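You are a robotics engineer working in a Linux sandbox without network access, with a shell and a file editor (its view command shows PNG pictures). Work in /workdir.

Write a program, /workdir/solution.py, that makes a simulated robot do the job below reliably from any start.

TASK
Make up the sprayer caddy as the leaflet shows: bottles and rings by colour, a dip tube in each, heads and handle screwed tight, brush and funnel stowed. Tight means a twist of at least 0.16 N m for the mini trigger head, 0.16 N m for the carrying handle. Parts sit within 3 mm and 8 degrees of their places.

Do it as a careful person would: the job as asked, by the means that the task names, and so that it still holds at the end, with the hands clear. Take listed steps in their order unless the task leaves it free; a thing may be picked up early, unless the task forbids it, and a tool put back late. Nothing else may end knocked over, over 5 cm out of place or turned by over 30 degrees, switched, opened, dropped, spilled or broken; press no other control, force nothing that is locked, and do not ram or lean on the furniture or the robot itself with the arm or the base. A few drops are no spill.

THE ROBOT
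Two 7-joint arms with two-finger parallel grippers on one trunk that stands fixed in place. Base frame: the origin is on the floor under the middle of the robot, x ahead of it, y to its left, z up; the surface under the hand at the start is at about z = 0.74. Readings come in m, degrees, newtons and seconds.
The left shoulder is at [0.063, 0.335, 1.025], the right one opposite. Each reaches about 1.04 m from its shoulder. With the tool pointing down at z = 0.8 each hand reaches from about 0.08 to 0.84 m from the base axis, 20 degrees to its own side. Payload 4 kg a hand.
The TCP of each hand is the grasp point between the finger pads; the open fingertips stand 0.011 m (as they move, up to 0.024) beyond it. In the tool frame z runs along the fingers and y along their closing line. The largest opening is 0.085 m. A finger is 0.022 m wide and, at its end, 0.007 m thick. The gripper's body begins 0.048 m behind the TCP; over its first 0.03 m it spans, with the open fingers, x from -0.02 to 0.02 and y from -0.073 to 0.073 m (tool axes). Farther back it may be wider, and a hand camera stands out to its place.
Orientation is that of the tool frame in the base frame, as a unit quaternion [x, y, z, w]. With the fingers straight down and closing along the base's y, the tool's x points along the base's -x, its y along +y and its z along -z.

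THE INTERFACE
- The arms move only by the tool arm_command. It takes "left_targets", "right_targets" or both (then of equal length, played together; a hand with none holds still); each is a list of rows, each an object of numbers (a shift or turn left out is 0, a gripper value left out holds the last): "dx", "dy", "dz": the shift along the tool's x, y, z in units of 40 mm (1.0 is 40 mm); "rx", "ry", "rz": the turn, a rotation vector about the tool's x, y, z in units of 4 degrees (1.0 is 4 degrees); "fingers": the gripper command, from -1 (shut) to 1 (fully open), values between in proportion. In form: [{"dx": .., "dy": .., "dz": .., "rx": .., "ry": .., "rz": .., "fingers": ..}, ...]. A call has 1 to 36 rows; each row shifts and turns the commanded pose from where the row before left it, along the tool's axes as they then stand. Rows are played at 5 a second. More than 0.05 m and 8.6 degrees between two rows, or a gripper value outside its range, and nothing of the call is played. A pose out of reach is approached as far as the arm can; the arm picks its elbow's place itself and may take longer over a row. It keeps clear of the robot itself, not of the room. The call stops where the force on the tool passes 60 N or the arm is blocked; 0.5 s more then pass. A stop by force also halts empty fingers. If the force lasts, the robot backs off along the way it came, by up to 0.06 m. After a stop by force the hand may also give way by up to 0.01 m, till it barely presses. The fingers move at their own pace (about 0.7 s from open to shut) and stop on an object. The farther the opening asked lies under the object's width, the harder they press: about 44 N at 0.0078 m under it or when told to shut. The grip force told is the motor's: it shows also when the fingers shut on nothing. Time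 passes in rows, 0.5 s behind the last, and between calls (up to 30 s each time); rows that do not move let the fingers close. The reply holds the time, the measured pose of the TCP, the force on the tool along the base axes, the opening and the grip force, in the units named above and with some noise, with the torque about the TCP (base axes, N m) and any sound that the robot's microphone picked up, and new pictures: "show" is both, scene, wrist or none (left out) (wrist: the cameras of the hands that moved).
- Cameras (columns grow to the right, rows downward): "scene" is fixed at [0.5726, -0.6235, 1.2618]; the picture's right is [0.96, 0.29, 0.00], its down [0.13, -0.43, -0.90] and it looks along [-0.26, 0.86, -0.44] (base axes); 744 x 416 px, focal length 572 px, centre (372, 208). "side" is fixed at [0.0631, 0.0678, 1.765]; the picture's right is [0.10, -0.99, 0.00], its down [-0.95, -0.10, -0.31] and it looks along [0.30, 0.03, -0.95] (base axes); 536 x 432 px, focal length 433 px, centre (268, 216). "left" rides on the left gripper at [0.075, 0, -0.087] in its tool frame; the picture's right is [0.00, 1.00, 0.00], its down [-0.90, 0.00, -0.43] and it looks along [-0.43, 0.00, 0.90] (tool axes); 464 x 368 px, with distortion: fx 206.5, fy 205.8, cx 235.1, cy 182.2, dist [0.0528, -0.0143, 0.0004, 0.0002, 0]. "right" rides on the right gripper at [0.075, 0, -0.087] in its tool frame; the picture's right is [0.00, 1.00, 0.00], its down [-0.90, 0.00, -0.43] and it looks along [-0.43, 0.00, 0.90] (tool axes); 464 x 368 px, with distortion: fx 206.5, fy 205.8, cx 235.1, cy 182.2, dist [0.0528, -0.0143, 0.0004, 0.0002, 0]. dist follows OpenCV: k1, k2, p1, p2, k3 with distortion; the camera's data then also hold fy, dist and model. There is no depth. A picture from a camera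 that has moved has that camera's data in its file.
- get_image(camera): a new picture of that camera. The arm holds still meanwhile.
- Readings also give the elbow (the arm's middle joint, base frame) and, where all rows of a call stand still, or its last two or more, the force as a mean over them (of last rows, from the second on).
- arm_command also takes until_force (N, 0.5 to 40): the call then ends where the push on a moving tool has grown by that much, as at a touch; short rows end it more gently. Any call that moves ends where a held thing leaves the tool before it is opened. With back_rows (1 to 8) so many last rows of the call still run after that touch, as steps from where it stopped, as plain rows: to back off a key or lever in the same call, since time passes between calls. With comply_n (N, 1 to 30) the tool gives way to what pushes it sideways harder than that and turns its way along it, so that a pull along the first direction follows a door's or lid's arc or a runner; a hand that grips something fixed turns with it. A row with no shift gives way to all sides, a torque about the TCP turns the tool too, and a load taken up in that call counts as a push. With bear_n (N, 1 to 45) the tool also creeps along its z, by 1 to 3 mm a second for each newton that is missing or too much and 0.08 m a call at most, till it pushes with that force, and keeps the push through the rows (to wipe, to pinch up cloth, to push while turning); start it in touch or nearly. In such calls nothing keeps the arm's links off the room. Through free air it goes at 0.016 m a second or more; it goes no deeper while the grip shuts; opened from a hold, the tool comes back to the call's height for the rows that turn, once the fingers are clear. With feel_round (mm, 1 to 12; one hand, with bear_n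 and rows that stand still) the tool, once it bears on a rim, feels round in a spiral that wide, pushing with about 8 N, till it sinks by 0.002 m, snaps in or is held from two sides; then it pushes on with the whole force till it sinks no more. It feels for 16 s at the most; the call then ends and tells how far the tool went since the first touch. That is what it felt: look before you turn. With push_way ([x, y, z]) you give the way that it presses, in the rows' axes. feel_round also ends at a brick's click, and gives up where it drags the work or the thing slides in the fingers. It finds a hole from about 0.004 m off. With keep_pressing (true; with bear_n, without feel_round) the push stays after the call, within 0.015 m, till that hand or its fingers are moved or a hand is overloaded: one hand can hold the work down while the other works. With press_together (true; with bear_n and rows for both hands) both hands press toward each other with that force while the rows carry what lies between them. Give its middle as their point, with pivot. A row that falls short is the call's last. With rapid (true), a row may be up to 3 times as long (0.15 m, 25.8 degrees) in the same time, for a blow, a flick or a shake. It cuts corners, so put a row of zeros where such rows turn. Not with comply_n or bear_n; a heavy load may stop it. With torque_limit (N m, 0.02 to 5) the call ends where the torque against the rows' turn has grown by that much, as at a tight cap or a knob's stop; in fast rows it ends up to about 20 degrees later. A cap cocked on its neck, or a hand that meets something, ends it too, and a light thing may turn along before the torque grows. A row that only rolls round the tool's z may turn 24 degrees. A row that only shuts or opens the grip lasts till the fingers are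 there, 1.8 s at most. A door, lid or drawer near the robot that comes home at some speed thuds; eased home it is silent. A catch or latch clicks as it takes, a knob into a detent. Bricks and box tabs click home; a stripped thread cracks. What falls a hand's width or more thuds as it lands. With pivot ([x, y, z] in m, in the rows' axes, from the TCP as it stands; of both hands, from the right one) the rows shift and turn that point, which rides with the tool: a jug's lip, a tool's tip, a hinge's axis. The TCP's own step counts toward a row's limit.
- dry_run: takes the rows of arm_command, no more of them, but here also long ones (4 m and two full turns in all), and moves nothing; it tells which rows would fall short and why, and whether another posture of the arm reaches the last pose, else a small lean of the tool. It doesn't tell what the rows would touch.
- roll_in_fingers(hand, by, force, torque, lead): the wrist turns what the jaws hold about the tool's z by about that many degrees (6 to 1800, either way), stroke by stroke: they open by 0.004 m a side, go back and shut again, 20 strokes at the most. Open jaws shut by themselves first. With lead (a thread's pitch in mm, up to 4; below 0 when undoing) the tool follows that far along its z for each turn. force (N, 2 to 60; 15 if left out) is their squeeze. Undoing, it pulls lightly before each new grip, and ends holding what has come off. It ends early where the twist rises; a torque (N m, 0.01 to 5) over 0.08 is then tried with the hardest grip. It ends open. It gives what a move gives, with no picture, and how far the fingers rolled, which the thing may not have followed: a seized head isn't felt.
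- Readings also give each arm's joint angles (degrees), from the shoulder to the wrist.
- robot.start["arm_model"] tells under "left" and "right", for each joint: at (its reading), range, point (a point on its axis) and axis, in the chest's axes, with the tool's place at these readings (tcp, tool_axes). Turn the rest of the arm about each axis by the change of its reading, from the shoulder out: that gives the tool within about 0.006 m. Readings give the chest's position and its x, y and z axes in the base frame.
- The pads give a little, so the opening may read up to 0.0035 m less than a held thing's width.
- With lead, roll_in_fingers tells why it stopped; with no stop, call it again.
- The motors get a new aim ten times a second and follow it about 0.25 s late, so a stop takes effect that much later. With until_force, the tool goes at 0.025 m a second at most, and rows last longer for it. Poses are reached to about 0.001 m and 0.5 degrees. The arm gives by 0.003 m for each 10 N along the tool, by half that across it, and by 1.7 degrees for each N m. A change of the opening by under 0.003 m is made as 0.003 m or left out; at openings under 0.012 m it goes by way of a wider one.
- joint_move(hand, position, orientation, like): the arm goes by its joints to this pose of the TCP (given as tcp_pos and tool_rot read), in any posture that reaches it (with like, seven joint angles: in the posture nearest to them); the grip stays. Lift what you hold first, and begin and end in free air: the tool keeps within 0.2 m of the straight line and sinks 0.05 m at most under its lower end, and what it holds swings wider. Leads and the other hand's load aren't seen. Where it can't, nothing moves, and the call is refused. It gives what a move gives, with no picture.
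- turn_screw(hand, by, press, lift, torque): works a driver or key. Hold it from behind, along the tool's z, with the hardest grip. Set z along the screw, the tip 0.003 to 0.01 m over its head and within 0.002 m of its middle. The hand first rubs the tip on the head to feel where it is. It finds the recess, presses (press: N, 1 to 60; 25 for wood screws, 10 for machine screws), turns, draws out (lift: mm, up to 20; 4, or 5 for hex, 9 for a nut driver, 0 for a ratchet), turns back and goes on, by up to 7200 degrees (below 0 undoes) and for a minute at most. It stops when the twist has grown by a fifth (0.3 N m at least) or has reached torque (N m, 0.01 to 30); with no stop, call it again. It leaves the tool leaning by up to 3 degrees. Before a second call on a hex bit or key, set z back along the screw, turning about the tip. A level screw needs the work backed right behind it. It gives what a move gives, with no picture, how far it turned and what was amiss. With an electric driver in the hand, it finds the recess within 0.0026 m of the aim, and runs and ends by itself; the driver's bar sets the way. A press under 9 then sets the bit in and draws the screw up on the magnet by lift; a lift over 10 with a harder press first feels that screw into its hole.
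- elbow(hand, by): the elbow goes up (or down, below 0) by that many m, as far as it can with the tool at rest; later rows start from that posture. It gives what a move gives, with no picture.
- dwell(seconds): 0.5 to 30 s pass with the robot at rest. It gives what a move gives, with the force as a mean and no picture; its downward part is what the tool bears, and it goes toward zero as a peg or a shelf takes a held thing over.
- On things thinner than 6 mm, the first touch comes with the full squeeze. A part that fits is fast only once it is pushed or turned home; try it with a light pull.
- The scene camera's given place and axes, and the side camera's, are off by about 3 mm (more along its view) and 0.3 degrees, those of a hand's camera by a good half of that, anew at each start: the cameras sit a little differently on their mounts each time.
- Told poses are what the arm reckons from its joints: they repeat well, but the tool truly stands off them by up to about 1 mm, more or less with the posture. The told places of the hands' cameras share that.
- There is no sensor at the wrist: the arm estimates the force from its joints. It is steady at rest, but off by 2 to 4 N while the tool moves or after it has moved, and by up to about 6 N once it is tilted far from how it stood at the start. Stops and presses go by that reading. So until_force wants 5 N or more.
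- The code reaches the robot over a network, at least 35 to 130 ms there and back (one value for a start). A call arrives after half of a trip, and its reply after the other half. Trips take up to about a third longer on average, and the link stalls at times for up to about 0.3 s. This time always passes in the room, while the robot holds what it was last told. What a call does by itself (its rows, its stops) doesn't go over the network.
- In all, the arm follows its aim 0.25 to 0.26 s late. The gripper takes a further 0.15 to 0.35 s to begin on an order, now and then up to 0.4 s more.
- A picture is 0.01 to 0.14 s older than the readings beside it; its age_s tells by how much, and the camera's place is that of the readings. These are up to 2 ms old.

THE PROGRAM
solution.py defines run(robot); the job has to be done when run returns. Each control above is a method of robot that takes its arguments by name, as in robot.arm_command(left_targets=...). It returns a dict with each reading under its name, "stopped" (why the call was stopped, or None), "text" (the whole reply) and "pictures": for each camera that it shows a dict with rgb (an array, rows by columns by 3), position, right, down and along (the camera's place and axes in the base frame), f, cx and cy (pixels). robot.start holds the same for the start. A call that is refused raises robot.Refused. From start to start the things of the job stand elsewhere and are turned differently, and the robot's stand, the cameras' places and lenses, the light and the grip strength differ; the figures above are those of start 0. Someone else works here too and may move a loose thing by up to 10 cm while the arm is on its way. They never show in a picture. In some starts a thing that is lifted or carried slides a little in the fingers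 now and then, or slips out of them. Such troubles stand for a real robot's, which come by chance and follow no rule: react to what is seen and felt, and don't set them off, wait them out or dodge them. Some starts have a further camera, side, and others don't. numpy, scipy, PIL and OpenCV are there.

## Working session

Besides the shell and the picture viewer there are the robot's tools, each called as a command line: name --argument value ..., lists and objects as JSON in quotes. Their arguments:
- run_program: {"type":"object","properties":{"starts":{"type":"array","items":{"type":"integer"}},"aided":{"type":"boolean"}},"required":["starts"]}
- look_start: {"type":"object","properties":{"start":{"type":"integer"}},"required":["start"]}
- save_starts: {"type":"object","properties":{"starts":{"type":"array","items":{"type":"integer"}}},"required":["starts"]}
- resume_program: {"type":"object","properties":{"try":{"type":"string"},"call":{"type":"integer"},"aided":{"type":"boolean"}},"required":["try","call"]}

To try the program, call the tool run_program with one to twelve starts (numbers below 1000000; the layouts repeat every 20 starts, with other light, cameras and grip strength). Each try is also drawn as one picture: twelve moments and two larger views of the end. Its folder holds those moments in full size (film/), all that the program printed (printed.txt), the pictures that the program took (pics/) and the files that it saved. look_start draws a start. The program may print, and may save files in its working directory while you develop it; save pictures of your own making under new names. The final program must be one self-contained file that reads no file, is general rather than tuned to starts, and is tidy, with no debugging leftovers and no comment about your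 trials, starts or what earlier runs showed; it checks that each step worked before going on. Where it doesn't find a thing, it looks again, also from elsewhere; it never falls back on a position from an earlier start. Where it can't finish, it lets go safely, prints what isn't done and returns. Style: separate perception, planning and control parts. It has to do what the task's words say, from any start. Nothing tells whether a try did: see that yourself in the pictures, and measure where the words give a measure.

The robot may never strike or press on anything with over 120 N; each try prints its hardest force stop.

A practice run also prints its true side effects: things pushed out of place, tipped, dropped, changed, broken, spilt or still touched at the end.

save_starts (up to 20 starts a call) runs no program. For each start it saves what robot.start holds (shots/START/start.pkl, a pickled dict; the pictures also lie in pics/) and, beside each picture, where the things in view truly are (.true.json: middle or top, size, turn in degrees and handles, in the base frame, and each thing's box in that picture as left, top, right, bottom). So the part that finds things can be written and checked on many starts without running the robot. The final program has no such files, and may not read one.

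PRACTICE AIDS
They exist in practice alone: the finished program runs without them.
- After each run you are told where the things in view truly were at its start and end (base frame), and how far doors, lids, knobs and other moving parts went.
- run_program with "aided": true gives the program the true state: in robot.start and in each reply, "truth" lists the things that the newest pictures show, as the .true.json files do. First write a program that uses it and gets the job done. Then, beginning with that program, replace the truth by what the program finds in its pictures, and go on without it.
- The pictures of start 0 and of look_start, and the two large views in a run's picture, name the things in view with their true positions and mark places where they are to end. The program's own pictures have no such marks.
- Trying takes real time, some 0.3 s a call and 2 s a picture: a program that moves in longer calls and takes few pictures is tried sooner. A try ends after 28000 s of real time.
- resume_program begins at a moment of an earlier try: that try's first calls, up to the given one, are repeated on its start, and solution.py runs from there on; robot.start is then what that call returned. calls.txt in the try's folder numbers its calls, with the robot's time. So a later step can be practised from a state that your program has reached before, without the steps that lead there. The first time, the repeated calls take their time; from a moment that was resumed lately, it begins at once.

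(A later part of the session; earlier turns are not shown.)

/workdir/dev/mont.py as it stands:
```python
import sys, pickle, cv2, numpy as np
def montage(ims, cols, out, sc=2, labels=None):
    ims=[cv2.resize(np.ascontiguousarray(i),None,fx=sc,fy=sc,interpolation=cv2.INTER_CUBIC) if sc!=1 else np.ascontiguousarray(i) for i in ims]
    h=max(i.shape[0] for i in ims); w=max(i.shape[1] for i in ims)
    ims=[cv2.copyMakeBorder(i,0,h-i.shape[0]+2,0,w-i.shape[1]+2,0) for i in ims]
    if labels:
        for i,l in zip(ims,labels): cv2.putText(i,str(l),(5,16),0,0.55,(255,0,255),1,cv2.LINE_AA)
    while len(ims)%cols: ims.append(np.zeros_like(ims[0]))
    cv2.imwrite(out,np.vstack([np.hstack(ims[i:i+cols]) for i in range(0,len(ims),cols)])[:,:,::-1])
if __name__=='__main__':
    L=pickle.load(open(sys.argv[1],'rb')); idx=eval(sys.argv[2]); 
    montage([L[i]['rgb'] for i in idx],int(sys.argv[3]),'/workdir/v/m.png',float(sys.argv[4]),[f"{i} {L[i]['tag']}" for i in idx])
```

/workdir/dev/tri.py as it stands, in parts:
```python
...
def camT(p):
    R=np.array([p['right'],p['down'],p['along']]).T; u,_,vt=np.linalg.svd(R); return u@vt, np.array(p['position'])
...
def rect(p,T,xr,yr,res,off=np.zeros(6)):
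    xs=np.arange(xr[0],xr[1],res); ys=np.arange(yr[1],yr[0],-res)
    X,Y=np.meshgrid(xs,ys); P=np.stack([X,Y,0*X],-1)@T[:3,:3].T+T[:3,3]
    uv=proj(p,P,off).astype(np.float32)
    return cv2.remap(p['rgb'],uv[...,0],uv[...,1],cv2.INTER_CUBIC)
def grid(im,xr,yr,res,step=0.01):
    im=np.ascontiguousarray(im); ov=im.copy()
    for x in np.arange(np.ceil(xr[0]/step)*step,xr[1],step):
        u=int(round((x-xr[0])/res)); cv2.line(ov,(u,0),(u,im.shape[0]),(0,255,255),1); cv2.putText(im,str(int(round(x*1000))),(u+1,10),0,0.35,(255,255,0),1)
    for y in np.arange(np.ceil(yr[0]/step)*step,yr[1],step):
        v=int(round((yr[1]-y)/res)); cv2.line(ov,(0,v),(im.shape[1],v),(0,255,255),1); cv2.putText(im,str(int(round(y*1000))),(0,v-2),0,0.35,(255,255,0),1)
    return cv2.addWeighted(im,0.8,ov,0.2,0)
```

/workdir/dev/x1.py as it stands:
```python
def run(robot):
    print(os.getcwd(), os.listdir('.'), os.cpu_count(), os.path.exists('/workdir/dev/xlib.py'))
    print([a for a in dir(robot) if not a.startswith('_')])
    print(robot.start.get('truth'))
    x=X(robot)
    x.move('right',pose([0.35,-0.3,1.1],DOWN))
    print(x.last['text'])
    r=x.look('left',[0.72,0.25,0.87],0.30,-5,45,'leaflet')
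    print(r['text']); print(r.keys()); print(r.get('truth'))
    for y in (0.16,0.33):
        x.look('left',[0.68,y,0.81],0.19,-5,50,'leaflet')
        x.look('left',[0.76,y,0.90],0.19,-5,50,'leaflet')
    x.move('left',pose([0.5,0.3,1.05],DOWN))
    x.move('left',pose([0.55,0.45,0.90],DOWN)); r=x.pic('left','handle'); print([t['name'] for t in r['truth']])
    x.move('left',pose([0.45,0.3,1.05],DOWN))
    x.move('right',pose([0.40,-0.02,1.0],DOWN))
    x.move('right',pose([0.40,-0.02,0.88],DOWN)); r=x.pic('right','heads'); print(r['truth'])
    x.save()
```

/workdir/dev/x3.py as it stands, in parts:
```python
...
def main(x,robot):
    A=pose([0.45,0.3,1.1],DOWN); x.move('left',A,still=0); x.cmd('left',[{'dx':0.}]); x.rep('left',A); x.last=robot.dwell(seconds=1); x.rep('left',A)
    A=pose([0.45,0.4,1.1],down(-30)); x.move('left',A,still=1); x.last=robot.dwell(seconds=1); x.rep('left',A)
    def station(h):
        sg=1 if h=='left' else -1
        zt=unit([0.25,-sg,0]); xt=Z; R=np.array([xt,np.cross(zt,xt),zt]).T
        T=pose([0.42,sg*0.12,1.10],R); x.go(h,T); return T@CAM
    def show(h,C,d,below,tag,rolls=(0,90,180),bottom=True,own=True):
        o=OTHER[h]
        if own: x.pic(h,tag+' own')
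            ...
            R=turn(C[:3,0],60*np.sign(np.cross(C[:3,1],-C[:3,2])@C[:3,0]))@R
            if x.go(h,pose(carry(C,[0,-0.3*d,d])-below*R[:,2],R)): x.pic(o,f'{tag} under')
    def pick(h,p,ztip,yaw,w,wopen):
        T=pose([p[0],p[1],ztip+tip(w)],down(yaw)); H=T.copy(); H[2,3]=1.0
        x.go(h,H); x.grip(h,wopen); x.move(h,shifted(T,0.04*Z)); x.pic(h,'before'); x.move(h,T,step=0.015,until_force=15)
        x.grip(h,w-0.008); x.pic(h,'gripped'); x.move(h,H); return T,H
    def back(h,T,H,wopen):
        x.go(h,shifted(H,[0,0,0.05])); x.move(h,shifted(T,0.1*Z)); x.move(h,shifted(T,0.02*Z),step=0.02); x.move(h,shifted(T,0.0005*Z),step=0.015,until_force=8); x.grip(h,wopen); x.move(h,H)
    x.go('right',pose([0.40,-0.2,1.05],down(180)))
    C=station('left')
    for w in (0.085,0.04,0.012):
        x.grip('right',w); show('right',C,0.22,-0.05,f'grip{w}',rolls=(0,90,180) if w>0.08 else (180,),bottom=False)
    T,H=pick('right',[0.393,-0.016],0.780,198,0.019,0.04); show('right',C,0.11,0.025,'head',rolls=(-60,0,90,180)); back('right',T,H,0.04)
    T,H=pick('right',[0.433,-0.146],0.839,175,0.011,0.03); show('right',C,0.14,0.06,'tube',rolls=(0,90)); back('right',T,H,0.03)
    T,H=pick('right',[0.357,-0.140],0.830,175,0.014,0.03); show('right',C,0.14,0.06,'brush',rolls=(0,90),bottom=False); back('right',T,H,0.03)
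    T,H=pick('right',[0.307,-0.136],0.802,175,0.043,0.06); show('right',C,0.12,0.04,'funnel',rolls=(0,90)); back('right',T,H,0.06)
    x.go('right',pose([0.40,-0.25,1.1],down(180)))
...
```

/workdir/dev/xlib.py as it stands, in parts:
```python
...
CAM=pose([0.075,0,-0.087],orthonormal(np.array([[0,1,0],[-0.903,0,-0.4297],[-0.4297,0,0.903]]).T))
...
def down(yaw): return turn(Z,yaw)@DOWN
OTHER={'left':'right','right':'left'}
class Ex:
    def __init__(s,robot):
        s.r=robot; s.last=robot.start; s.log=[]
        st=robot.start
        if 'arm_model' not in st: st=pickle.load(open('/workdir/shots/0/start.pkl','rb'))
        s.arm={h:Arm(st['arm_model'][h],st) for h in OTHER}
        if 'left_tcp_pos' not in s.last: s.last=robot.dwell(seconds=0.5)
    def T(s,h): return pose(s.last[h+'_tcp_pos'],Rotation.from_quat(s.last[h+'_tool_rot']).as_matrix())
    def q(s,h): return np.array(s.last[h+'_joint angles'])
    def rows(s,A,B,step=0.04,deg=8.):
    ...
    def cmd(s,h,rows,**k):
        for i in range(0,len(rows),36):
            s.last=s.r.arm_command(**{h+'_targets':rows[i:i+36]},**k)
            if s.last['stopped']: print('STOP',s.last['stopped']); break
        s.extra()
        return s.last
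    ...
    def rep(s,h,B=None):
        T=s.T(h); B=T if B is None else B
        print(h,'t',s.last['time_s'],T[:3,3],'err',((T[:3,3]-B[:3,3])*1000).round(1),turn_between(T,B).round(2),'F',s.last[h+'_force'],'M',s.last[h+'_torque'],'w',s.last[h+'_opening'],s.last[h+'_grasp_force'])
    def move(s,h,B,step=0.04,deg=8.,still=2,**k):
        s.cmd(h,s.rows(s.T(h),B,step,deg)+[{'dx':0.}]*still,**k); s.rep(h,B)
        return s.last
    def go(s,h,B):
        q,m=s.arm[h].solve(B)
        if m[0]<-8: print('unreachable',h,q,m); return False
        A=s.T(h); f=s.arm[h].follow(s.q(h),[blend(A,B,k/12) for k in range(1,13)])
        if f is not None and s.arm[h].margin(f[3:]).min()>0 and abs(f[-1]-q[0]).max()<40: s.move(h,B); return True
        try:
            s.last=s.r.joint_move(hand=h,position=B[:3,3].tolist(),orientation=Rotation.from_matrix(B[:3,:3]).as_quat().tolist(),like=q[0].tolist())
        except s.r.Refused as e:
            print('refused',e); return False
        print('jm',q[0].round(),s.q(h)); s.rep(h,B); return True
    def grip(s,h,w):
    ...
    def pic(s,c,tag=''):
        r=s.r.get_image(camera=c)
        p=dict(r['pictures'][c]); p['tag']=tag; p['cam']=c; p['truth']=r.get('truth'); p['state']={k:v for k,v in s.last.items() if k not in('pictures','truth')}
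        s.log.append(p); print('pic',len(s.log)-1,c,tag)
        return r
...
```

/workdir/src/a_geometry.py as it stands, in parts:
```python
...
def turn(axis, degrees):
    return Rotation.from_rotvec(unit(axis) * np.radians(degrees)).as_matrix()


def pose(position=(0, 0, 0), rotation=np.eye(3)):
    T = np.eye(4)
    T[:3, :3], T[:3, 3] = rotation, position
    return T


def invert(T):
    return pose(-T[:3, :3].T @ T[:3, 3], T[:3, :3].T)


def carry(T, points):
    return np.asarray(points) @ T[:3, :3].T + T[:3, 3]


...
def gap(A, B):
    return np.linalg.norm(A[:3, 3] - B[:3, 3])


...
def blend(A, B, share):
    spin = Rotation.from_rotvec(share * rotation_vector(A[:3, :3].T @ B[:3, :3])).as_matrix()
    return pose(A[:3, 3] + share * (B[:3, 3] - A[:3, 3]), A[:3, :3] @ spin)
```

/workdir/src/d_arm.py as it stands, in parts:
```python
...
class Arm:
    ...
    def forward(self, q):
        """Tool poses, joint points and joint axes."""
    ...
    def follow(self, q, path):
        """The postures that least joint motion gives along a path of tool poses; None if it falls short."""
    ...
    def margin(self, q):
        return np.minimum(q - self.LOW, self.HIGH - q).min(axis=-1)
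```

```bash
cd /workdir; head -75 runs/005_start0/printed.txt | cut -c1-200; grep -n "STOP\||\|refused\|unreach" runs/005_start0/printed.txt | cut -c1-300; grep pic runs/005_start0/printed.txt | tr '\n' ';'
```

```text
left t 2.1 [0.4507 0.3006 1.1002] err [0.7 0.6 0.2] 0.11 F [-1.3, 0.2, 0.0] M [-0.02, -0.21, -0.01] w 0.0853 0.0
left t 3.7 [0.4499 0.3004 1.0999] err [-0.1  0.4 -0.1] 0.11 F [-0.6, -0.3, 0.0] M [0.09, -0.08, 0.0] w 0.0853 0.0
left t 5.3 [0.4499 0.3004 1.0999] err [-0.1  0.4 -0.1] 0.11 F [-0.6, -0.1, 0.0] M [0.07, -0.1, -0.01] w 0.0853 0.0
left t 6.9 [0.4501 0.4    1.0999] err [ 0.1  0.  -0.1] 0.26 F [-1.0, -0.2, 0.1] M [0.08, -0.28, 0.03] w 0.0853 0.0
left t 8.5 [0.4501 0.3999 1.0999] err [ 0.1 -0.1 -0.1] 0.21 F [-1.0, -0.4, 0.3] M [0.1, -0.28, 0.01] w 0.0853 0.0
jm [ 21.   8.   0.  97.  -0.  75. -21.] [ 21.8   8.2   1.4  96.9  -0.3  74.9 -20.3]
right t 17.0 [ 0.4  -0.2   1.05] err [0. 0. 0.] 0.16 F [0.6, 0.7, -0.4] M [0.08, 0.13, 0.11] w 0.0853 0.1
jm [-20.  28.  -3. 133. -86.  90. 161.] [-19.2  27.9  -1.8 133.2 -86.3  90.4 161.1]
left t 32.1 [0.4196 0.1204 1.0999] err [-0.4  0.4 -0.1] 0.21 F [-1.8, 2.2, -1.1] M [-0.13, -0.07, 0.25] w 0.0853 0.1
grip right 0.085 0.0853 0.1 33.0
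pic 0 right grip0.085 own
right t 36.1 [0.4471 0.014  1.0746] err [ 0.6 -0.2 -0.5] 0.21 F [1.2, 0.4, 0.6] M [0.04, 0.13, 0.16] w 0.0853 0.0
pic 1 left grip0.085 0
jm [ 27.  23.   0.  78. -26.  75. 173.] [ 23.9  22.9  -4.8  77.9 -23.9  74.1 171.4]
right t 50.4 [0.447  0.0146 1.0754] err [0.5 0.4 0.3] 0.2 F [1.4, 0.9, 0.6] M [-0.14, 0.42, 0.1] w 0.0853 0.0
pic 2 left grip0.085 90
right t 53.9 [0.4458 0.0138 1.0749] err [-0.7 -0.4 -0.2] 0.22 F [0.6, 1.1, 0.8] M [0.01, 0.1, 0.14] w 0.0853 0.1
pic 3 left grip0.085 180
grip right 0.04 0.04 0.1 55.6
pic 4 right grip0.04 own
right t 56.9 [0.4458 0.0138 1.0751] err [-0.7 -0.4  0. ] 0.22 F [0.7, 1.1, 0.7] M [0.01, 0.12, 0.16] w 0.04 0.1
pic 5 left grip0.04 180
grip right 0.012 0.012 0.0 58.4
pic 6 right grip0.012 own
right t 59.7 [0.4457 0.0138 1.0749] err [-0.8 -0.4 -0.2] 0.41 F [0.5, 2.0, 0.6] M [-0.17, 0.05, 0.31] w 0.012 0.0
pic 7 left grip0.012 180
right t 63.3 [ 0.3931 -0.0155  1.0001] err [0.1 0.5 0.1] 0.41 F [1.4, -0.8, 0.6] M [0.26, 0.08, 0.01] w 0.012 0.0
grip right 0.04 0.04 0.1 64.7
right t 66.5 [ 0.3924 -0.0159  0.8438] err [-0.6  0.1 -0.6] 0.17 F [-0.4, -0.3, 1.0] M [0.28, 0.03, 0.14] w 0.04 0.1
pic 8 right before
STOP stopped in row 4 (right hand): the force on the tool changed by as much as was asked; the commanded pose now lies on the row's line, as far along as the tool got
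   | stopped in row 4 (right hand): the force on the tool changed by as much as was asked; the commanded pose now lies on the row's line, as far along as the tool got
right t 69.0 [ 0.3942 -0.0169  0.8151] err [ 1.2 -0.9 10.7] 0.13 F [0.4, -0.6, 3.6] M [0.21, 0.07, 0.05] w 0.04 0.3
grip right 0.011 0.0112 3.0 70.8
pic 9 right gripped
right t 72.9 [ 0.3931 -0.0178  0.9946] err [ 0.1 -1.8 -5.4] 0.13 F [0.0, -1.2, 0.6] M [0.46, 0.09, 0.08] w 0.0105 0.1
pic 10 right head own
right t 75.2 [0.4281 0.0879 1.1693] err [ 0.2 -0.5 -0.9] 0.19 F [0.1, 1.5, 0.2] M [0.02, 0.2, 0.14] w 0.0105 0.1
pic 11 left head -60
jm [  36.   26.    0.   56.  -24.   89. -113.] [  36.    25.9    0.5   55.5  -23.7   88.9 -112.9]
right t 79.6 [0.4279 0.0886 1.1705] err [0.  0.2 0.3] 0.27 F [0.7, 1.4, 1.1] M [-0.08, 0.27, 0.23] w 0.0105 0.0
pic 12 left head 0
jm [ 36.  26.   0.  56. -24.  88. 157.] [ 34.4  25.7  -2.5  56.  -22.3  88.  156.2]
right t 94.0 [0.4277 0.0885 1.1702] err [-0.2  0.1  0. ] 0.12 F [0.6, 0.9, 1.7] M [-0.29, 0.11, 0.16] w 0.0105 0.0
pic 13 left head 90
right t 97.5 [0.4282 0.0886 1.1703] err [0.3 0.2 0.1] 0.37 F [0.2, 2.7, 1.1] M [-0.28, -0.03, 0.02] w 0.0105 0.0
pic 14 left head 180
right t 100.3 [0.4328 0.07   1.1593] err [ 0.3 -0.1 -0.2] 0.1 F [-1.2, 4.5, 0.0] M [-0.09, 0.3, 0.0] w 0.0105 0.1
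pic 15 left head under
right t 104.6 [ 0.3931 -0.0161  1.0495] err [ 0.1 -0.1 -0.5] 0.22 F [0.0, 0.4, 0.0] M [0.13, 0.09, 0.03] w 0.0105 0.1
right t 106.4 [ 0.3929 -0.0155  0.9045] err [-0.1  0.5  0.1] 0.3 F [0.1, 0.1, 0.0] M [0.01, 0.11, -0.07] w 0.0105 0.1
right t 108.4 [ 0.3926 -0.015   0.824 ] err [-0.4  1.  -0.4] 0.2 F [-0.3, 0.8, 0.8] M [-0.01, -0.02, 0.09] w 0.0105 0.1
right t 110.2 [ 0.3933 -0.016   0.8045] err [ 0.3  0.  -0.4] 0.2 F [0.2, -1.2, 1.8] M [0.21, 0.05, 0.03] w 0.0105 0.1
grip right 0.04 0.0405 0.0 111.4
right t 113.4 [ 0.3928 -0.0177  1.0007] err [-0.2 -1.7  0.7] 0.31 F [0.1, 0.0, 0.9] M [0.21, 0.08, 0.03] w 0.0405 0.0
jm [ 26.  17.   0.  95.  -0.  68. -31.] [ 25.9  17.4  -0.2  94.5   0.   68.3 -31. ]
right t 116.0 [ 0.4332 -0.1462  1.    ] err [ 0.2 -0.2  0. ] 0.26 F [-0.1, 1.1, 0.2] M [-0.06, 0.09, 0.09] w 0.0405 0.1
grip right 0.03 0.0305 0.1 117.2
right t 118.8 [ 0.4335 -0.1459  0.903 ] err [ 0.5  0.1 -0.5] 0.04 F [0.1, -0.9, 1.2] M [0.23, 0.1, 0.2] w 0.0305 0.1
pic 16 right before
right t 121.5 [ 0.433  -0.1455  0.8637] err [0.  0.5 0.2] 0.12 F [-0.2, -0.2, 0.4] M [0.24, 0.01, 0.17] w 0.0305 0.1
grip right 0.002999999999999999 0.012 32.3 122.7
pic 17 right gripped
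right t 124.7 [ 0.4317 -0.1463  0.9996] err [-1.3 -0.3 -0.4] 0.12 F [-0.7, 0.0, -0.5] M [0.13, 0.11, 0.17] w 0.012 32.3
pic 18 right tube own
right t 127.8 [0.4387 0.0442 1.1948] err [-0.  -0.9  0.5] 0.48 F [0.8, 1.8, 1.3] M [-0.39, 0.14, 0.25] w 0.012 32.1
pic 19 left tube 0
refused it found no way there; nothing moved
right t 131.8 [0.4483 0.0061 1.1577] err [-0.1 -0.1  0.2] 0.21 F [-1.7, 4.2, 1.0] M [-0.41, 0.17, -0.03] w 0.012 32.3
pic 20 left tube under
jm [ 26.  15.   0.  88.  -0.  77. -31.] [  13.2   34.7    3.3   86.1  -60.   101.4 -141. ]
right t 134.7 [0.3853 0.0017 1.1026] err [-47.7 147.7  52.6] 145.73 F [-0.1, 4.3, -0.2] M [-0.19, -0.04, 0.11] w 0.0032 0.1
right t 139.5 [ 0.4328 -0.1466  0.9637] err [-0.2 -0.6  0.2] 0.74 F [1.2, 0.7, -0.7] M [0.26, 0.27, 0.16] w 0.0032 0.0
right t 141.5 [ 0.4332 -0.146   0.884 ] err [0.2 0.  0.5] 0.36 F [-1.0, -0.1, -0.3] M [0.23, -0.35, 0.12] w 0.0032 0.0
right t 143.3 [ 0.4326 -0.1465  0.8639] err [-0.4 -0.5 -0.1] 0.47 F [0.0, 0.2, 0.0] M [0.12, -0.06, 0.01] w 0.0032 0.1
31:STOP stopped in row 4 (right hand): the force on the tool changed by as much as was asked; the commanded pose now lies on the row's line, as far along as the tool got
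32:   | stopped in row 4 (right hand): the force on the tool changed by as much as was asked; the commanded pose now lies on the row's line, as far along as the tool got
68:refused it found no way there; nothing moved
89:refused it found no way there; nothing moved
107:refused it found no way there; nothing moved
pic 0 right grip0.085 own;pic 1 left grip0.085 0;pic 2 left grip0.085 90;pic 3 left grip0.085 180;pic 4 right grip0.04 own;pic 5 left grip0.04 180;pic 6 right grip0.012 own;pic 7 left grip0.012 180;pic 8 right before;pic 9 right gripped;pic 10 right head own;pic 11 left head -60;pic 12 left head 0;pic 13 left head 90;pic 14 left head 180;pic 15 left head under;pic 16 right before;pic 17 right gripped;pic 18 right tube own;pic 19 left tube 0;pic 20 left tube under;pic 21 right before;pic 22 right gripped;pic 23 right brush own;pic 24 left brush 0;pic 25 right before;pic 26 right gripped;pic 27 right funnel own;pic 28 left funnel 0;pic 29 left funnel under;pic 30 left before;pic 31 left gripped;pic 32 left ring own;pic 33 right ring 0;pic 34 right ring 90;pic 35 right ring under;pic 36 left before;pic 37 left gripped;pic 38 left bottle own;pic 39 right bottle 0;pic 40 right bottle 45;pic 41 right bottle 90;pic 42 right bottle under;
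```

```bash
cd /workdir; python3 dev/mont.py runs/005_start0/log.pkl "[1,2,3,5,7,4,9,17,19,20,22,24,26,28,29,31,33,35,37,39]" 4 1
```

```text
(no output)
```

View /workdir/v/m.png

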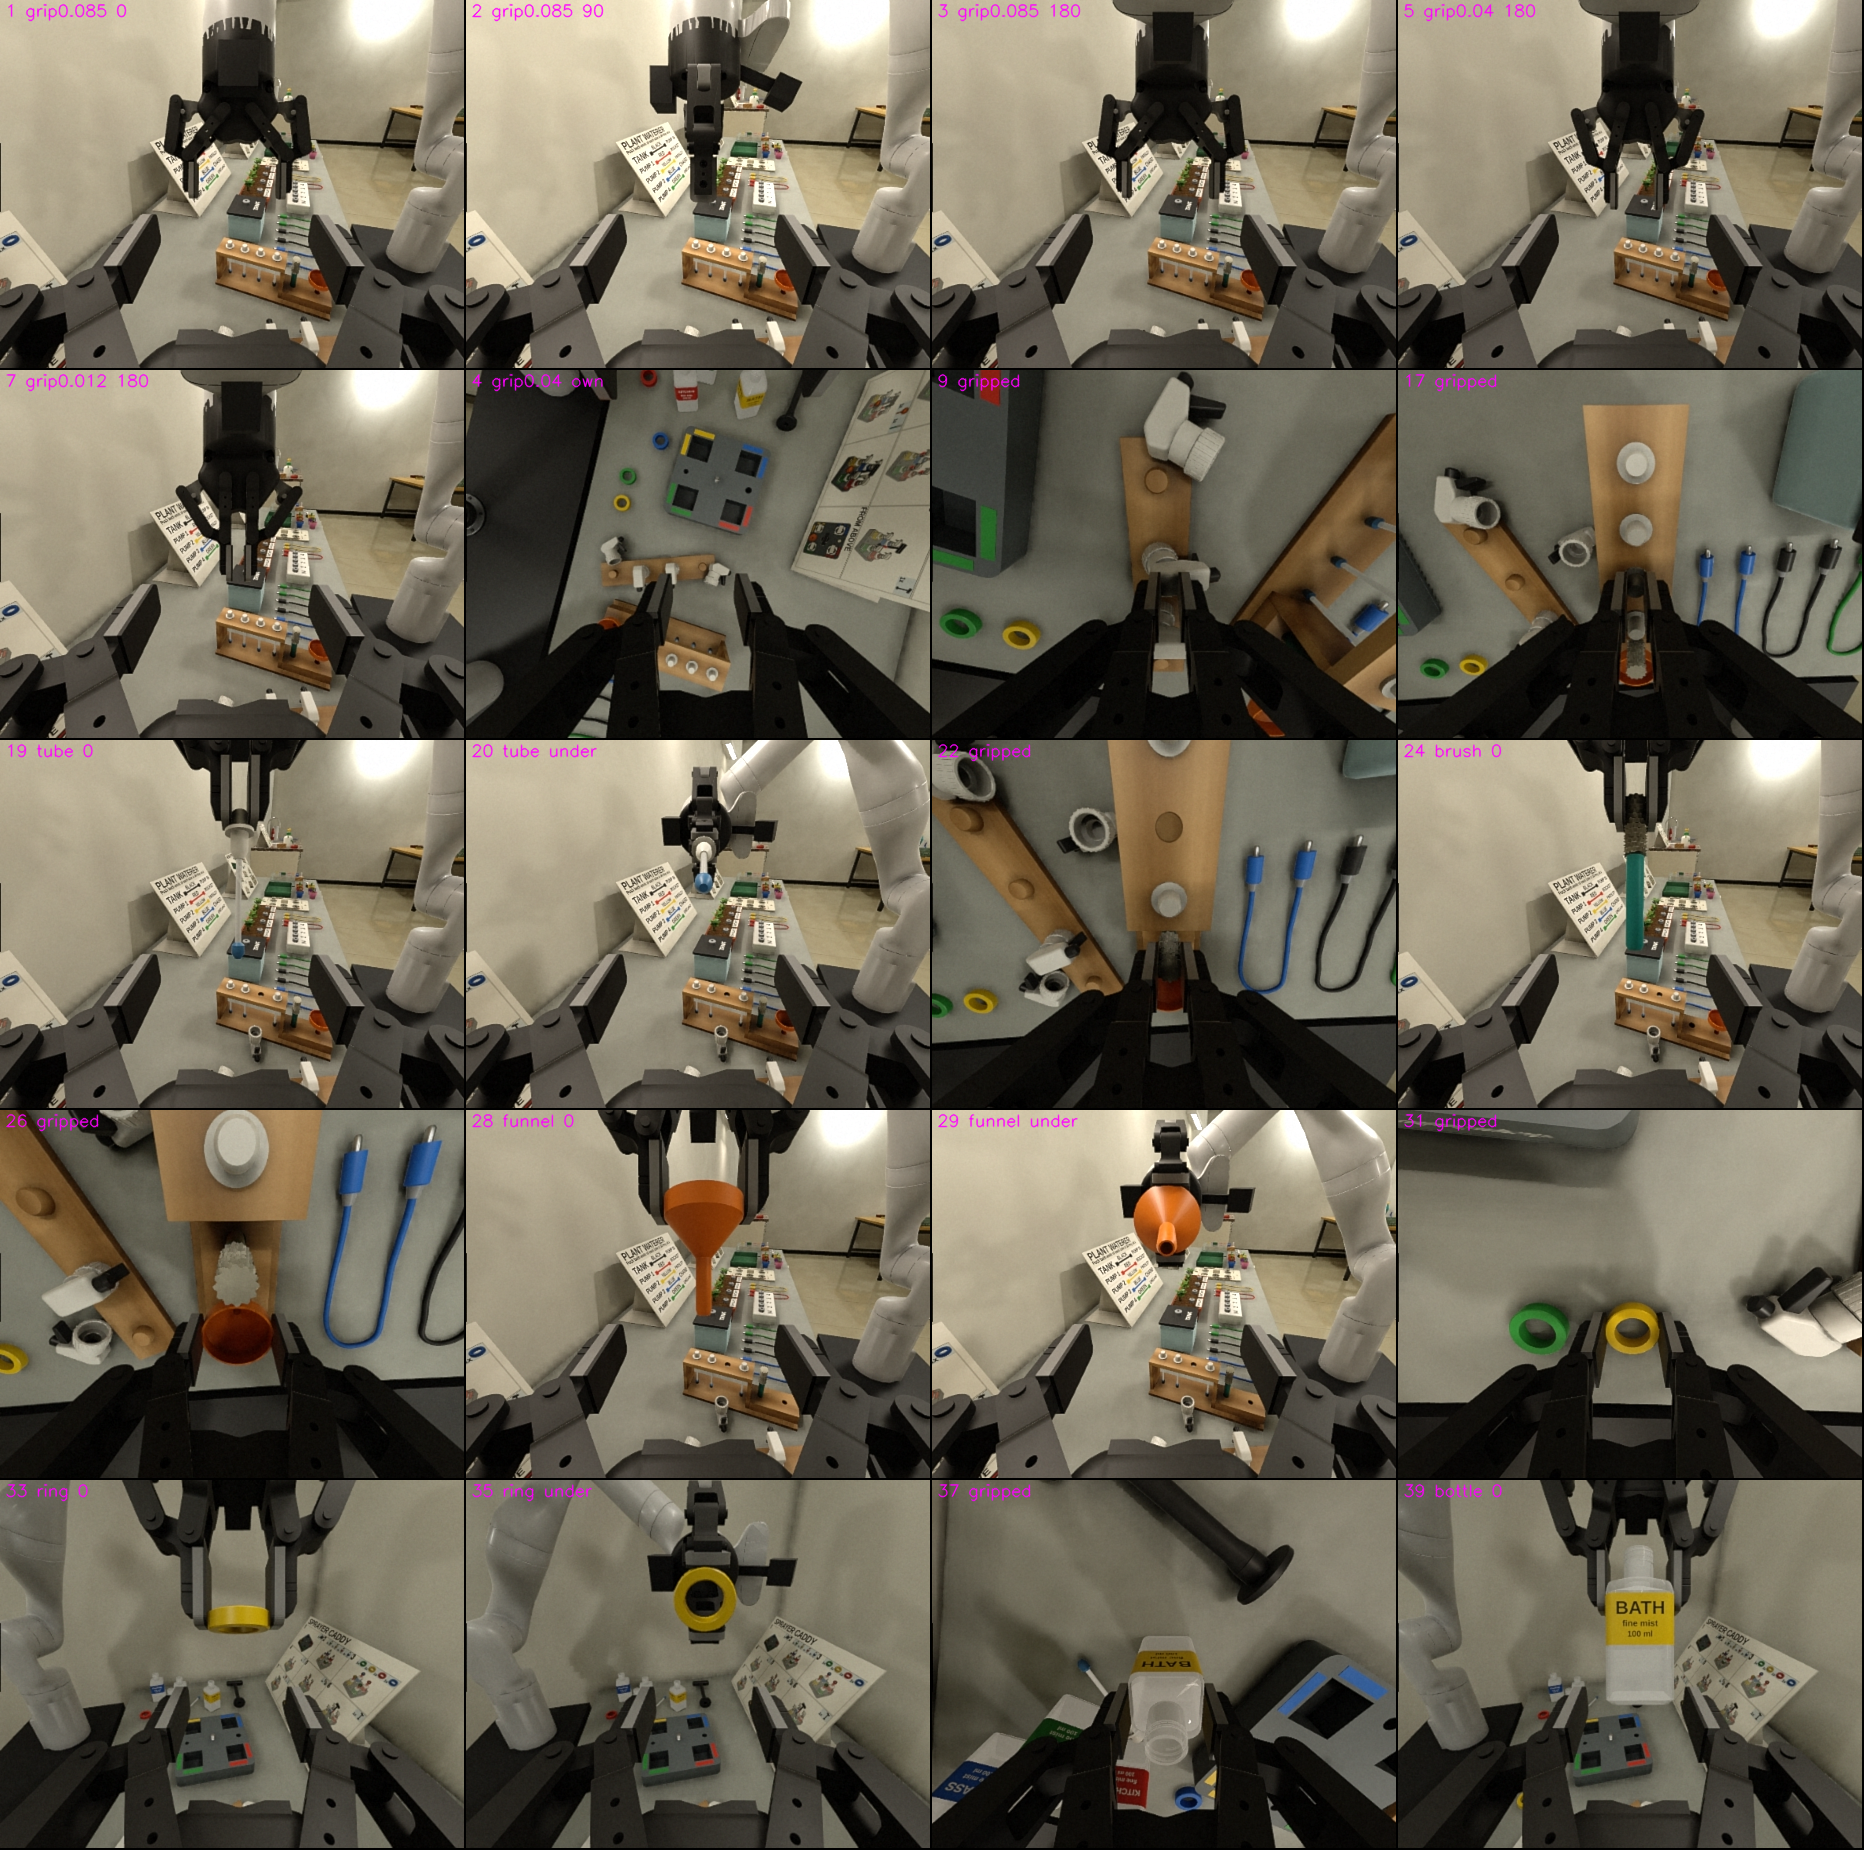

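```bash
cd /workdir; cat > /tmp/t3.py <<'EOF'
import sys; sys.path.insert(0,'dev')
exec(open('src/a_geometry.py').read())
from tri import *; from mont import montage
L=pickle.load(open('runs/005_start0/log.pkl','rb'))
def tool(p,h): s=p['state']; return pose(s[h+'_tcp_pos'],Rotation.from_quat(s[h+'_tool_rot']).as_matrix())
def r(i,ax,xr,yr,res,step=0.01,gain=0.6):
    p=L[i]; h='left' if p['cam']=='right' else 'right'; T=tool(p,h)
    P=pose(T[:3,3],np.array([T[:3,ax],T[:3,2],np.cross(T[:3,ax],T[:3,2])]).T)
    im=rect(p,P,xr,yr,res); im=(255*(im/255.)**gain).astype(np.uint8)
    return grid(im,xr,yr,res,step)
montage([r(1,1,(-.085,.085),(-.2,.03),0.00036),r(2,0,(-.07,.1),(-.2,.03),0.00036),r(5,1,(-.085,.085),(-.2,.03),0.00036),r(7,1,(-.085,.085),(-.2,.03),0.00036)],4,'v/m.png',1)
montage([r(19,1,(-.02,.02),(0,.12),0.00014,0.005,0.9),r(24,1,(-.02,.02),(0,.12),0.00014,0.005,0.9),r(28,1,(-.03,.03),(0,.12),0.00014,0.005,.9),r(39,1,(-.03,.03),(-.03,.09),0.00014,0.005,.9)],4,'v/a.png',1)
for i in (19,24,28,33,39): p=L[i]; print(p['tag'],p['state']['left_opening'],p['state']['right_opening'])
EOF
python3 /tmp/t3.py
```

```text
tube 0 0.0853 0.012
brush 0 0.0853 0.0147
funnel 0 0.0853 0.044
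ring 0 0.0328 0.0605
bottle 0 0.042 0.0605
```

View /workdir/v/m.png

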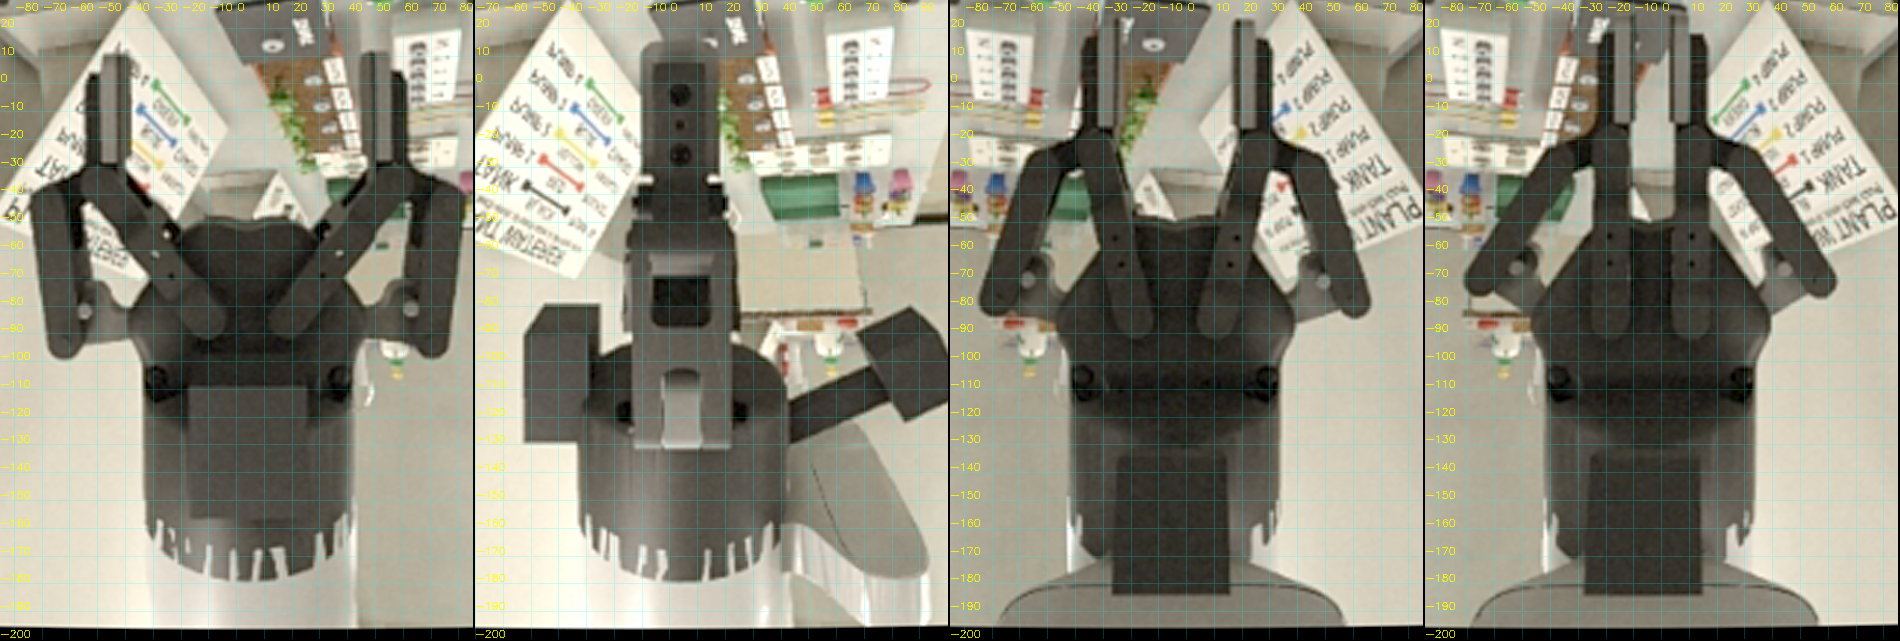

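View /workdir/v/a.png

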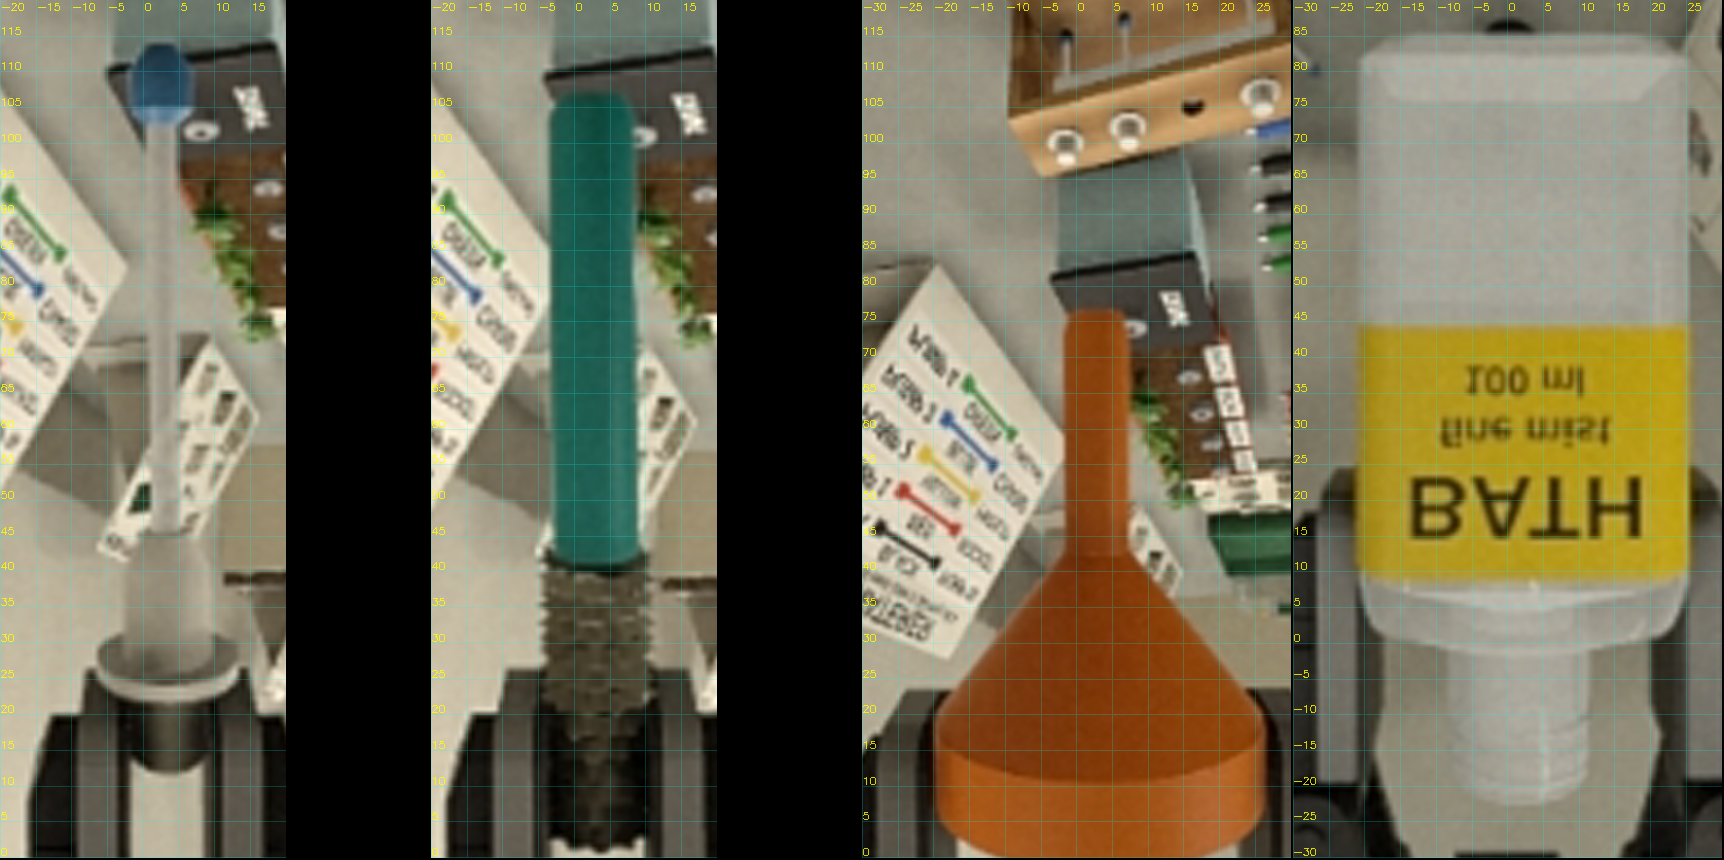

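```bash
cd /workdir; python3 - <<'EOF'
import re
s=open('dev/xlib.py').read()
s=s.replace("        if 'left_tcp_pos' not in s.last: s.last=robot.dwell(seconds=0.5)\n","        if 'left_tcp_pos' not in s.last: s.last=robot.dwell(seconds=0.5)\n        s.aim={h:s.T(h) for h in OTHER}\n")
s=s.replace("s.cmd(h,s.rows(s.T(h),B,step,deg)+[{'dx':0.}]*still,**k); s.rep(h,B)","s.cmd(h,s.rows(s.aim[h],B,step,deg)+[{'dx':0.}]*still,**k); s.rep(h,B); s.aim[h]=s.T(h) if s.last['stopped'] or gap(s.T(h),B)>0.004 else B")
s=s.replace("print('jm',q[0].round(),s.q(h)); s.rep(h,B); return True","print('jm',q[0].round(),s.q(h)); s.rep(h,B); s.aim[h]=B; return True")
s=s.replace("""        A=s.T(h); f=s.arm[h].follow(s.q(h),[blend(A,B,k/12) for k in range(1,13)])
        if f is not None and s.arm[h].margin(f[3:]).min()>0 and abs(f[-1]-q[0]).max()<40: s.move(h,B); return True
""","""        A=s.aim[h]; q0=s.q(h)
        for long in (0,1,2):
            if long==0: path=[blend(A,B,k/12) for k in range(1,13)]
            else:
                roll=q[0][6]-q0[6]; roll*=1 if h=='left' else -1
                B0=B@pose(rotation=turn(Z,-roll))
                path=[blend(A,B0,k/24)@pose(rotation=turn(Z,roll*k/24)) for k in range(1,25)]
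                if long==2:
                    F=s.arm[h].forward(q0+(q[0]-q0)*np.linspace(0,1,25)[1:,None])[0]; path=list(F[:-1])+[B]
            f=s.arm[h].follow(q0,path)
            if f is not None and s.arm[h].margin(f[3:]).min()>-6 and abs(f[-1]-q[0]).max()<60:
                if long==0: s.move(h,B); return True
                rows=[]
                for P in path: rows+=s.rows(A,P); A=P
                s.cmd(h,rows+[{'dx':0.}]*2); s.rep(h,B); s.aim[h]=s.T(h) if s.last['stopped'] or gap(s.T(h),B)>0.004 else B; return True
""")
open('dev/xlib.py','w').write(s)
s=open('dev/x3.py').read()
a=s.index("    A=pose([0.45,0.3,1.1]"); b=s.index("    def station"); c=s.index("    x.go('right',pose([0.40,-0.2,1.05]")
s=s[:a]+s[b:c]+'''
    def look(h,target,dist,az,el,tag,roll=0):
        d=turn(Z,az)@np.array([np.cos(np.radians(el)),0,-np.sin(np.radians(el))])
        right=turn(Z,az)@-Y; dn=np.cross(d,right)
        C=pose(np.array(target)-dist*d,np.array([right,dn,d]).T@turn(Z,roll)@turn(X,-18))
        if x.go(h,C@invert(CAM)): x.pic(h,tag)
    x.go('right',pose([0.40,-0.05,1.05],down(180)))
    for az in (0,-90):
        look('right',[0.484,0.002,0.758],0.13,az,85,'lying')
    x.go('right',pose([0.40,-0.05,1.05],down(180)))
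    look('right',[0.29,-0.02,0.758],0.13,0,88,'lying2')
    x.go('right',pose([0.40,-0.05,1.05],down(180)))
    C=station('left')
    T,H=pick('right',[0.393,-0.016],0.785,108,0.019,0.04); show('right',C,0.10,0.028,'head',rolls=(0,-45,-90,-135,-180)); 
    x.go('right',pose([0.40,-0.05,1.1],down(108)))
    back('right',T,H,0.04)
    x.go('right',pose([0.40,-0.25,1.1],down(180)))
    x.go('left',pose([0.42,0.3,1.05],down(180)))
    C=station('right')
    T,H=pick('left',[0.558,0.455],0.742,265,0.014,0.04)
    x.go('left',pose([0.45,0.3,1.1],down(265)))
    show('left',C,0.17,0.015,'handle',rolls=(90,45),bottom=True)
    zt=C[:3,1]; yt=C[:3,0]; R=np.array([np.cross(yt,zt),yt,zt]).T
    x.go('left',pose(carry(C,[0,-0.03,0.17])-0.015*zt,R)); x.pic('right','handle end')
'''
open('dev/x4.py','w').write(s)
import pickle,sys,numpy as np
sys.path.insert(0,'dev')
from tri import *
p=pickle.load(open('runs/003_start0/log.pkl','rb'))[5]
R,c=camT(p)
for (u,v),z in (((131,149),0.756),((258,161),0.748)):
    d=R@np.array([(u-p['cx'])/p['f'],(v-p['cy'])/p['fy'],1]); print(c+d*(z-c[2])/d[2])
EOF
cat src/a_geometry.py src/d_arm.py dev/xlib.py dev/x4.py > solution.py
```

```text
[0.54080914 0.32963634 0.756     ]
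[0.55888712 0.47702342 0.748     ]
```

```bash
cd /workdir; sed -i 's/\[0.558,0.455\],0.742,265/[0.551,0.41],0.743,263/' dev/x4.py; cat src/a_geometry.py src/d_arm.py dev/xlib.py dev/x4.py > solution.py
```

```text
(no output)
```

run_program --starts '[0]' --aided true

```text
start 0: the program ran to its end; ended at 120 s after 61 calls; force stops 0; side effects: cd handle is still touched; picture: runs/006_start0/film.png
truly, at the start (base frame, m): sprayer caddy middle [0.434, 0.188, 0.765], turned -93.0 degrees; blue square bottle middle [0.281, 0.458, 0.79], turned 3.0 degrees; blue neck ring middle [0.299, 0.25, 0.744], turned 65.0 degrees; dip tube middle [0.505, -0.152, 0.799], turned 85.0 degrees; red square bottle middle [0.335, 0.344, 0.79], turned -74.0 degrees; red neck ring middle [0.246, 0.369, 0.744], turned 121.0 degrees; dip tube middle [0.469, -0.149, 0.799], turned 85.0 degrees; yellow square bottle middle [0.456, 0.36, 0.79], turned -153.0 degrees; yellow neck ring middle [0.251, 0.103, 0.744], turned 88.0 degrees; dip tube middle [0.433, -0.146, 0.799], turned 85.0 degrees; green square bottle middle [0.358, 0.409, 0.79], turned 90.0 degrees; green neck ring middle [0.249, 0.161, 0.744], turned 91.0 degrees; dip tube middle [0.397, -0.143, 0.799], turned 85.0 degrees; neck brush middle [0.357, -0.14, 0.798], turned 85.0 degrees; mini funnel middle [0.307, -0.136, 0.78], turned 85.0 degrees; mini trigger head middle [0.484, 0.002, 0.758], turned 165.0 degrees
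truly, at the end (base frame, m): sprayer caddy middle [0.434, 0.188, 0.765], turned -93.0 degrees; blue square bottle middle [0.281, 0.458, 0.79], turned 3.0 degrees; blue neck ring middle [0.299, 0.25, 0.744], turned 65.0 degrees; dip tube middle [0.505, -0.152, 0.799], turned 85.0 degrees; red square bottle middle [0.335, 0.344, 0.79], turned -74.0 degrees; red neck ring middle [0.246, 0.369, 0.744], turned 121.0 degrees; dip tube middle [0.469, -0.149, 0.799], turned 85.0 degrees; yellow square bottle middle [0.456, 0.36, 0.79], turned -153.0 degrees; yellow neck ring middle [0.251, 0.103, 0.744], turned 88.0 degrees; dip tube middle [0.433, -0.146, 0.799], turned 85.0 degrees; green square bottle middle [0.358, 0.409, 0.79], turned 90.0 degrees; green neck ring middle [0.249, 0.161, 0.744], turned 91.0 degrees; dip tube middle [0.397, -0.143, 0.799], turned 85.0 degrees; neck brush middle [0.357, -0.14, 0.798], turned 85.0 degrees; mini funnel middle [0.307, -0.136, 0.78], turned 85.0 degrees; mini trigger head middle [0.484, 0.003, 0.758], turned 165.0 degrees
16 F [0.1, 0.1, 0.8] M [0.16, 0.12, 0.16] w 0.018 30.2
right t 73.5 [ 0.3924 -0.0175  0.9094] err [-0.6 -1.5  0. ] 0.32 F [0.3, 0.8, 0.3] M [0.02, 0.04, 0.13] w 0.018 29.6
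right t 75.3 [ 0.3928 -0.017   0.8296] err [-0.2 -1.   0.2] 0.32 F [0.8, -0.4, 0.8] M [0.35, 0.17, 0.12] w 0.018 30.0
STOP stopped in row 2 (right hand): the force on the tool changed by as much as was asked; the commanded pose now lies on the row's line, as far along as the tool got
   | stopped in row 2 (right hand): the force on the tool changed by as much as was asked; the commanded pose now lies on the row's line, as far along as the tool got
right t 76.6 [ 0.3932 -0.0177  0.8235] err [ 0.2 -1.7 13.6] 0.32 F [0.0, 0.3, 1.0] M [0.03, -0.01, 0.08] w 0.018 30.0
grip right 0.04 0.04 0.0 78.0
right t 80.0 [ 0.3932 -0.0158  1.0003] err [0.2 0.2 0.3] 0.16 F [0.1, 0.8, 0.1] M [-0.05, 0.02, -0.06] w 0.04 0.0
right t 82.8 [ 0.4004 -0.2498  1.0999] err [ 0.4  0.2 -0.1] 0.4 F [-0.5, -0.8, 1.0] M [0.32, -0.02, 0.09] w 0.04 0.1
left t 87.1 [0.4212 0.3005 1.0516] err [1.2 0.5 1.6] 0.34 F [-0.1, 0.0, 0.4] M [-0.05, -0.19, 0.05] w 0.0853 0.1
right t 92.9 [ 0.4207 -0.12    1.0992] err [ 0.7  0.  -0.8] 0.11 F [-2.1, 4.1, -0.4] M [-0.1, 0.17, -0.37] w 0.04 0.0
left t 96.1 [0.552  0.4101 1.0015] err [1.  0.1 1.5] 0.12 F [-0.3, -0.8, 0.4] M [0.01, -0.14, -0.01] w 0.0853 0.1
grip left 0.04 0.0405 0.0 97.5
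left t 99.5 [0.5513 0.4101 0.8094] err [0.3 0.1 1.9] 0.18 F [0.3, 0.2, 0.8] M [-0.08, -0.06, 0.1] w 0.0405 0.0
pic 12 left before
left t 102.2 [0.5507 0.4107 0.7687] err [-0.3  0.7  1.2] 0.21 F [0.5, -1.7, 1.6] M [0.17, -0.02, 0.1] w 0.0405 0.1
grip left 0.006 0.016 39.8 103.6
pic 13 left gripped
left t 105.9 [0.5513 0.41   1.0022] err [0.3 0.  2.2] 0.23 F [-1.0, -0.6, 0.6] M [0.01, -0.32, 0.07] w 0.016 40.0
left t 107.9 [0.4501 0.3003 1.102 ] err [0.1 0.3 2. ] 0.27 F [-0.7, -0.2, 0.4] M [-0.04, -0.14, -0.03] w 0.016 39.7
pic 14 left handle own
left t 111.6 [ 0.4413 -0.0348  1.1475] err [0.1 0.3 1.3] 0.42 F [-1.4, 1.1, 0.1] M [-0.17, -0.23, 0.22] w 0.016 39.6
pic 15 right handle 90
left t 114.0 [ 0.4415 -0.0351  1.1476] err [ 0.3 -0.   1.4] 0.1 F [-0.6, -1.4, -0.1] M [0.2, -0.07, 0.12] w 0.016 39.1
pic 16 right handle 45
left t 116.7 [ 0.446  -0.0196  1.1505] err [0.9 0.1 1.3] 0.43 F [-3.0, 1.7, -0.7] M [-0.13, -0.27, 0.68] w 0.016 39.2
pic 17 right handle under
left t 119.8 [ 0.4413 -0.0368  1.1438] err [ 0.5 -0.1  1.2] 0.31 F [-1.5, 0.6, 0.7] M [-0.05, -0.21, 0.13] w 0.016 39.1
pic 18 right handle end
```

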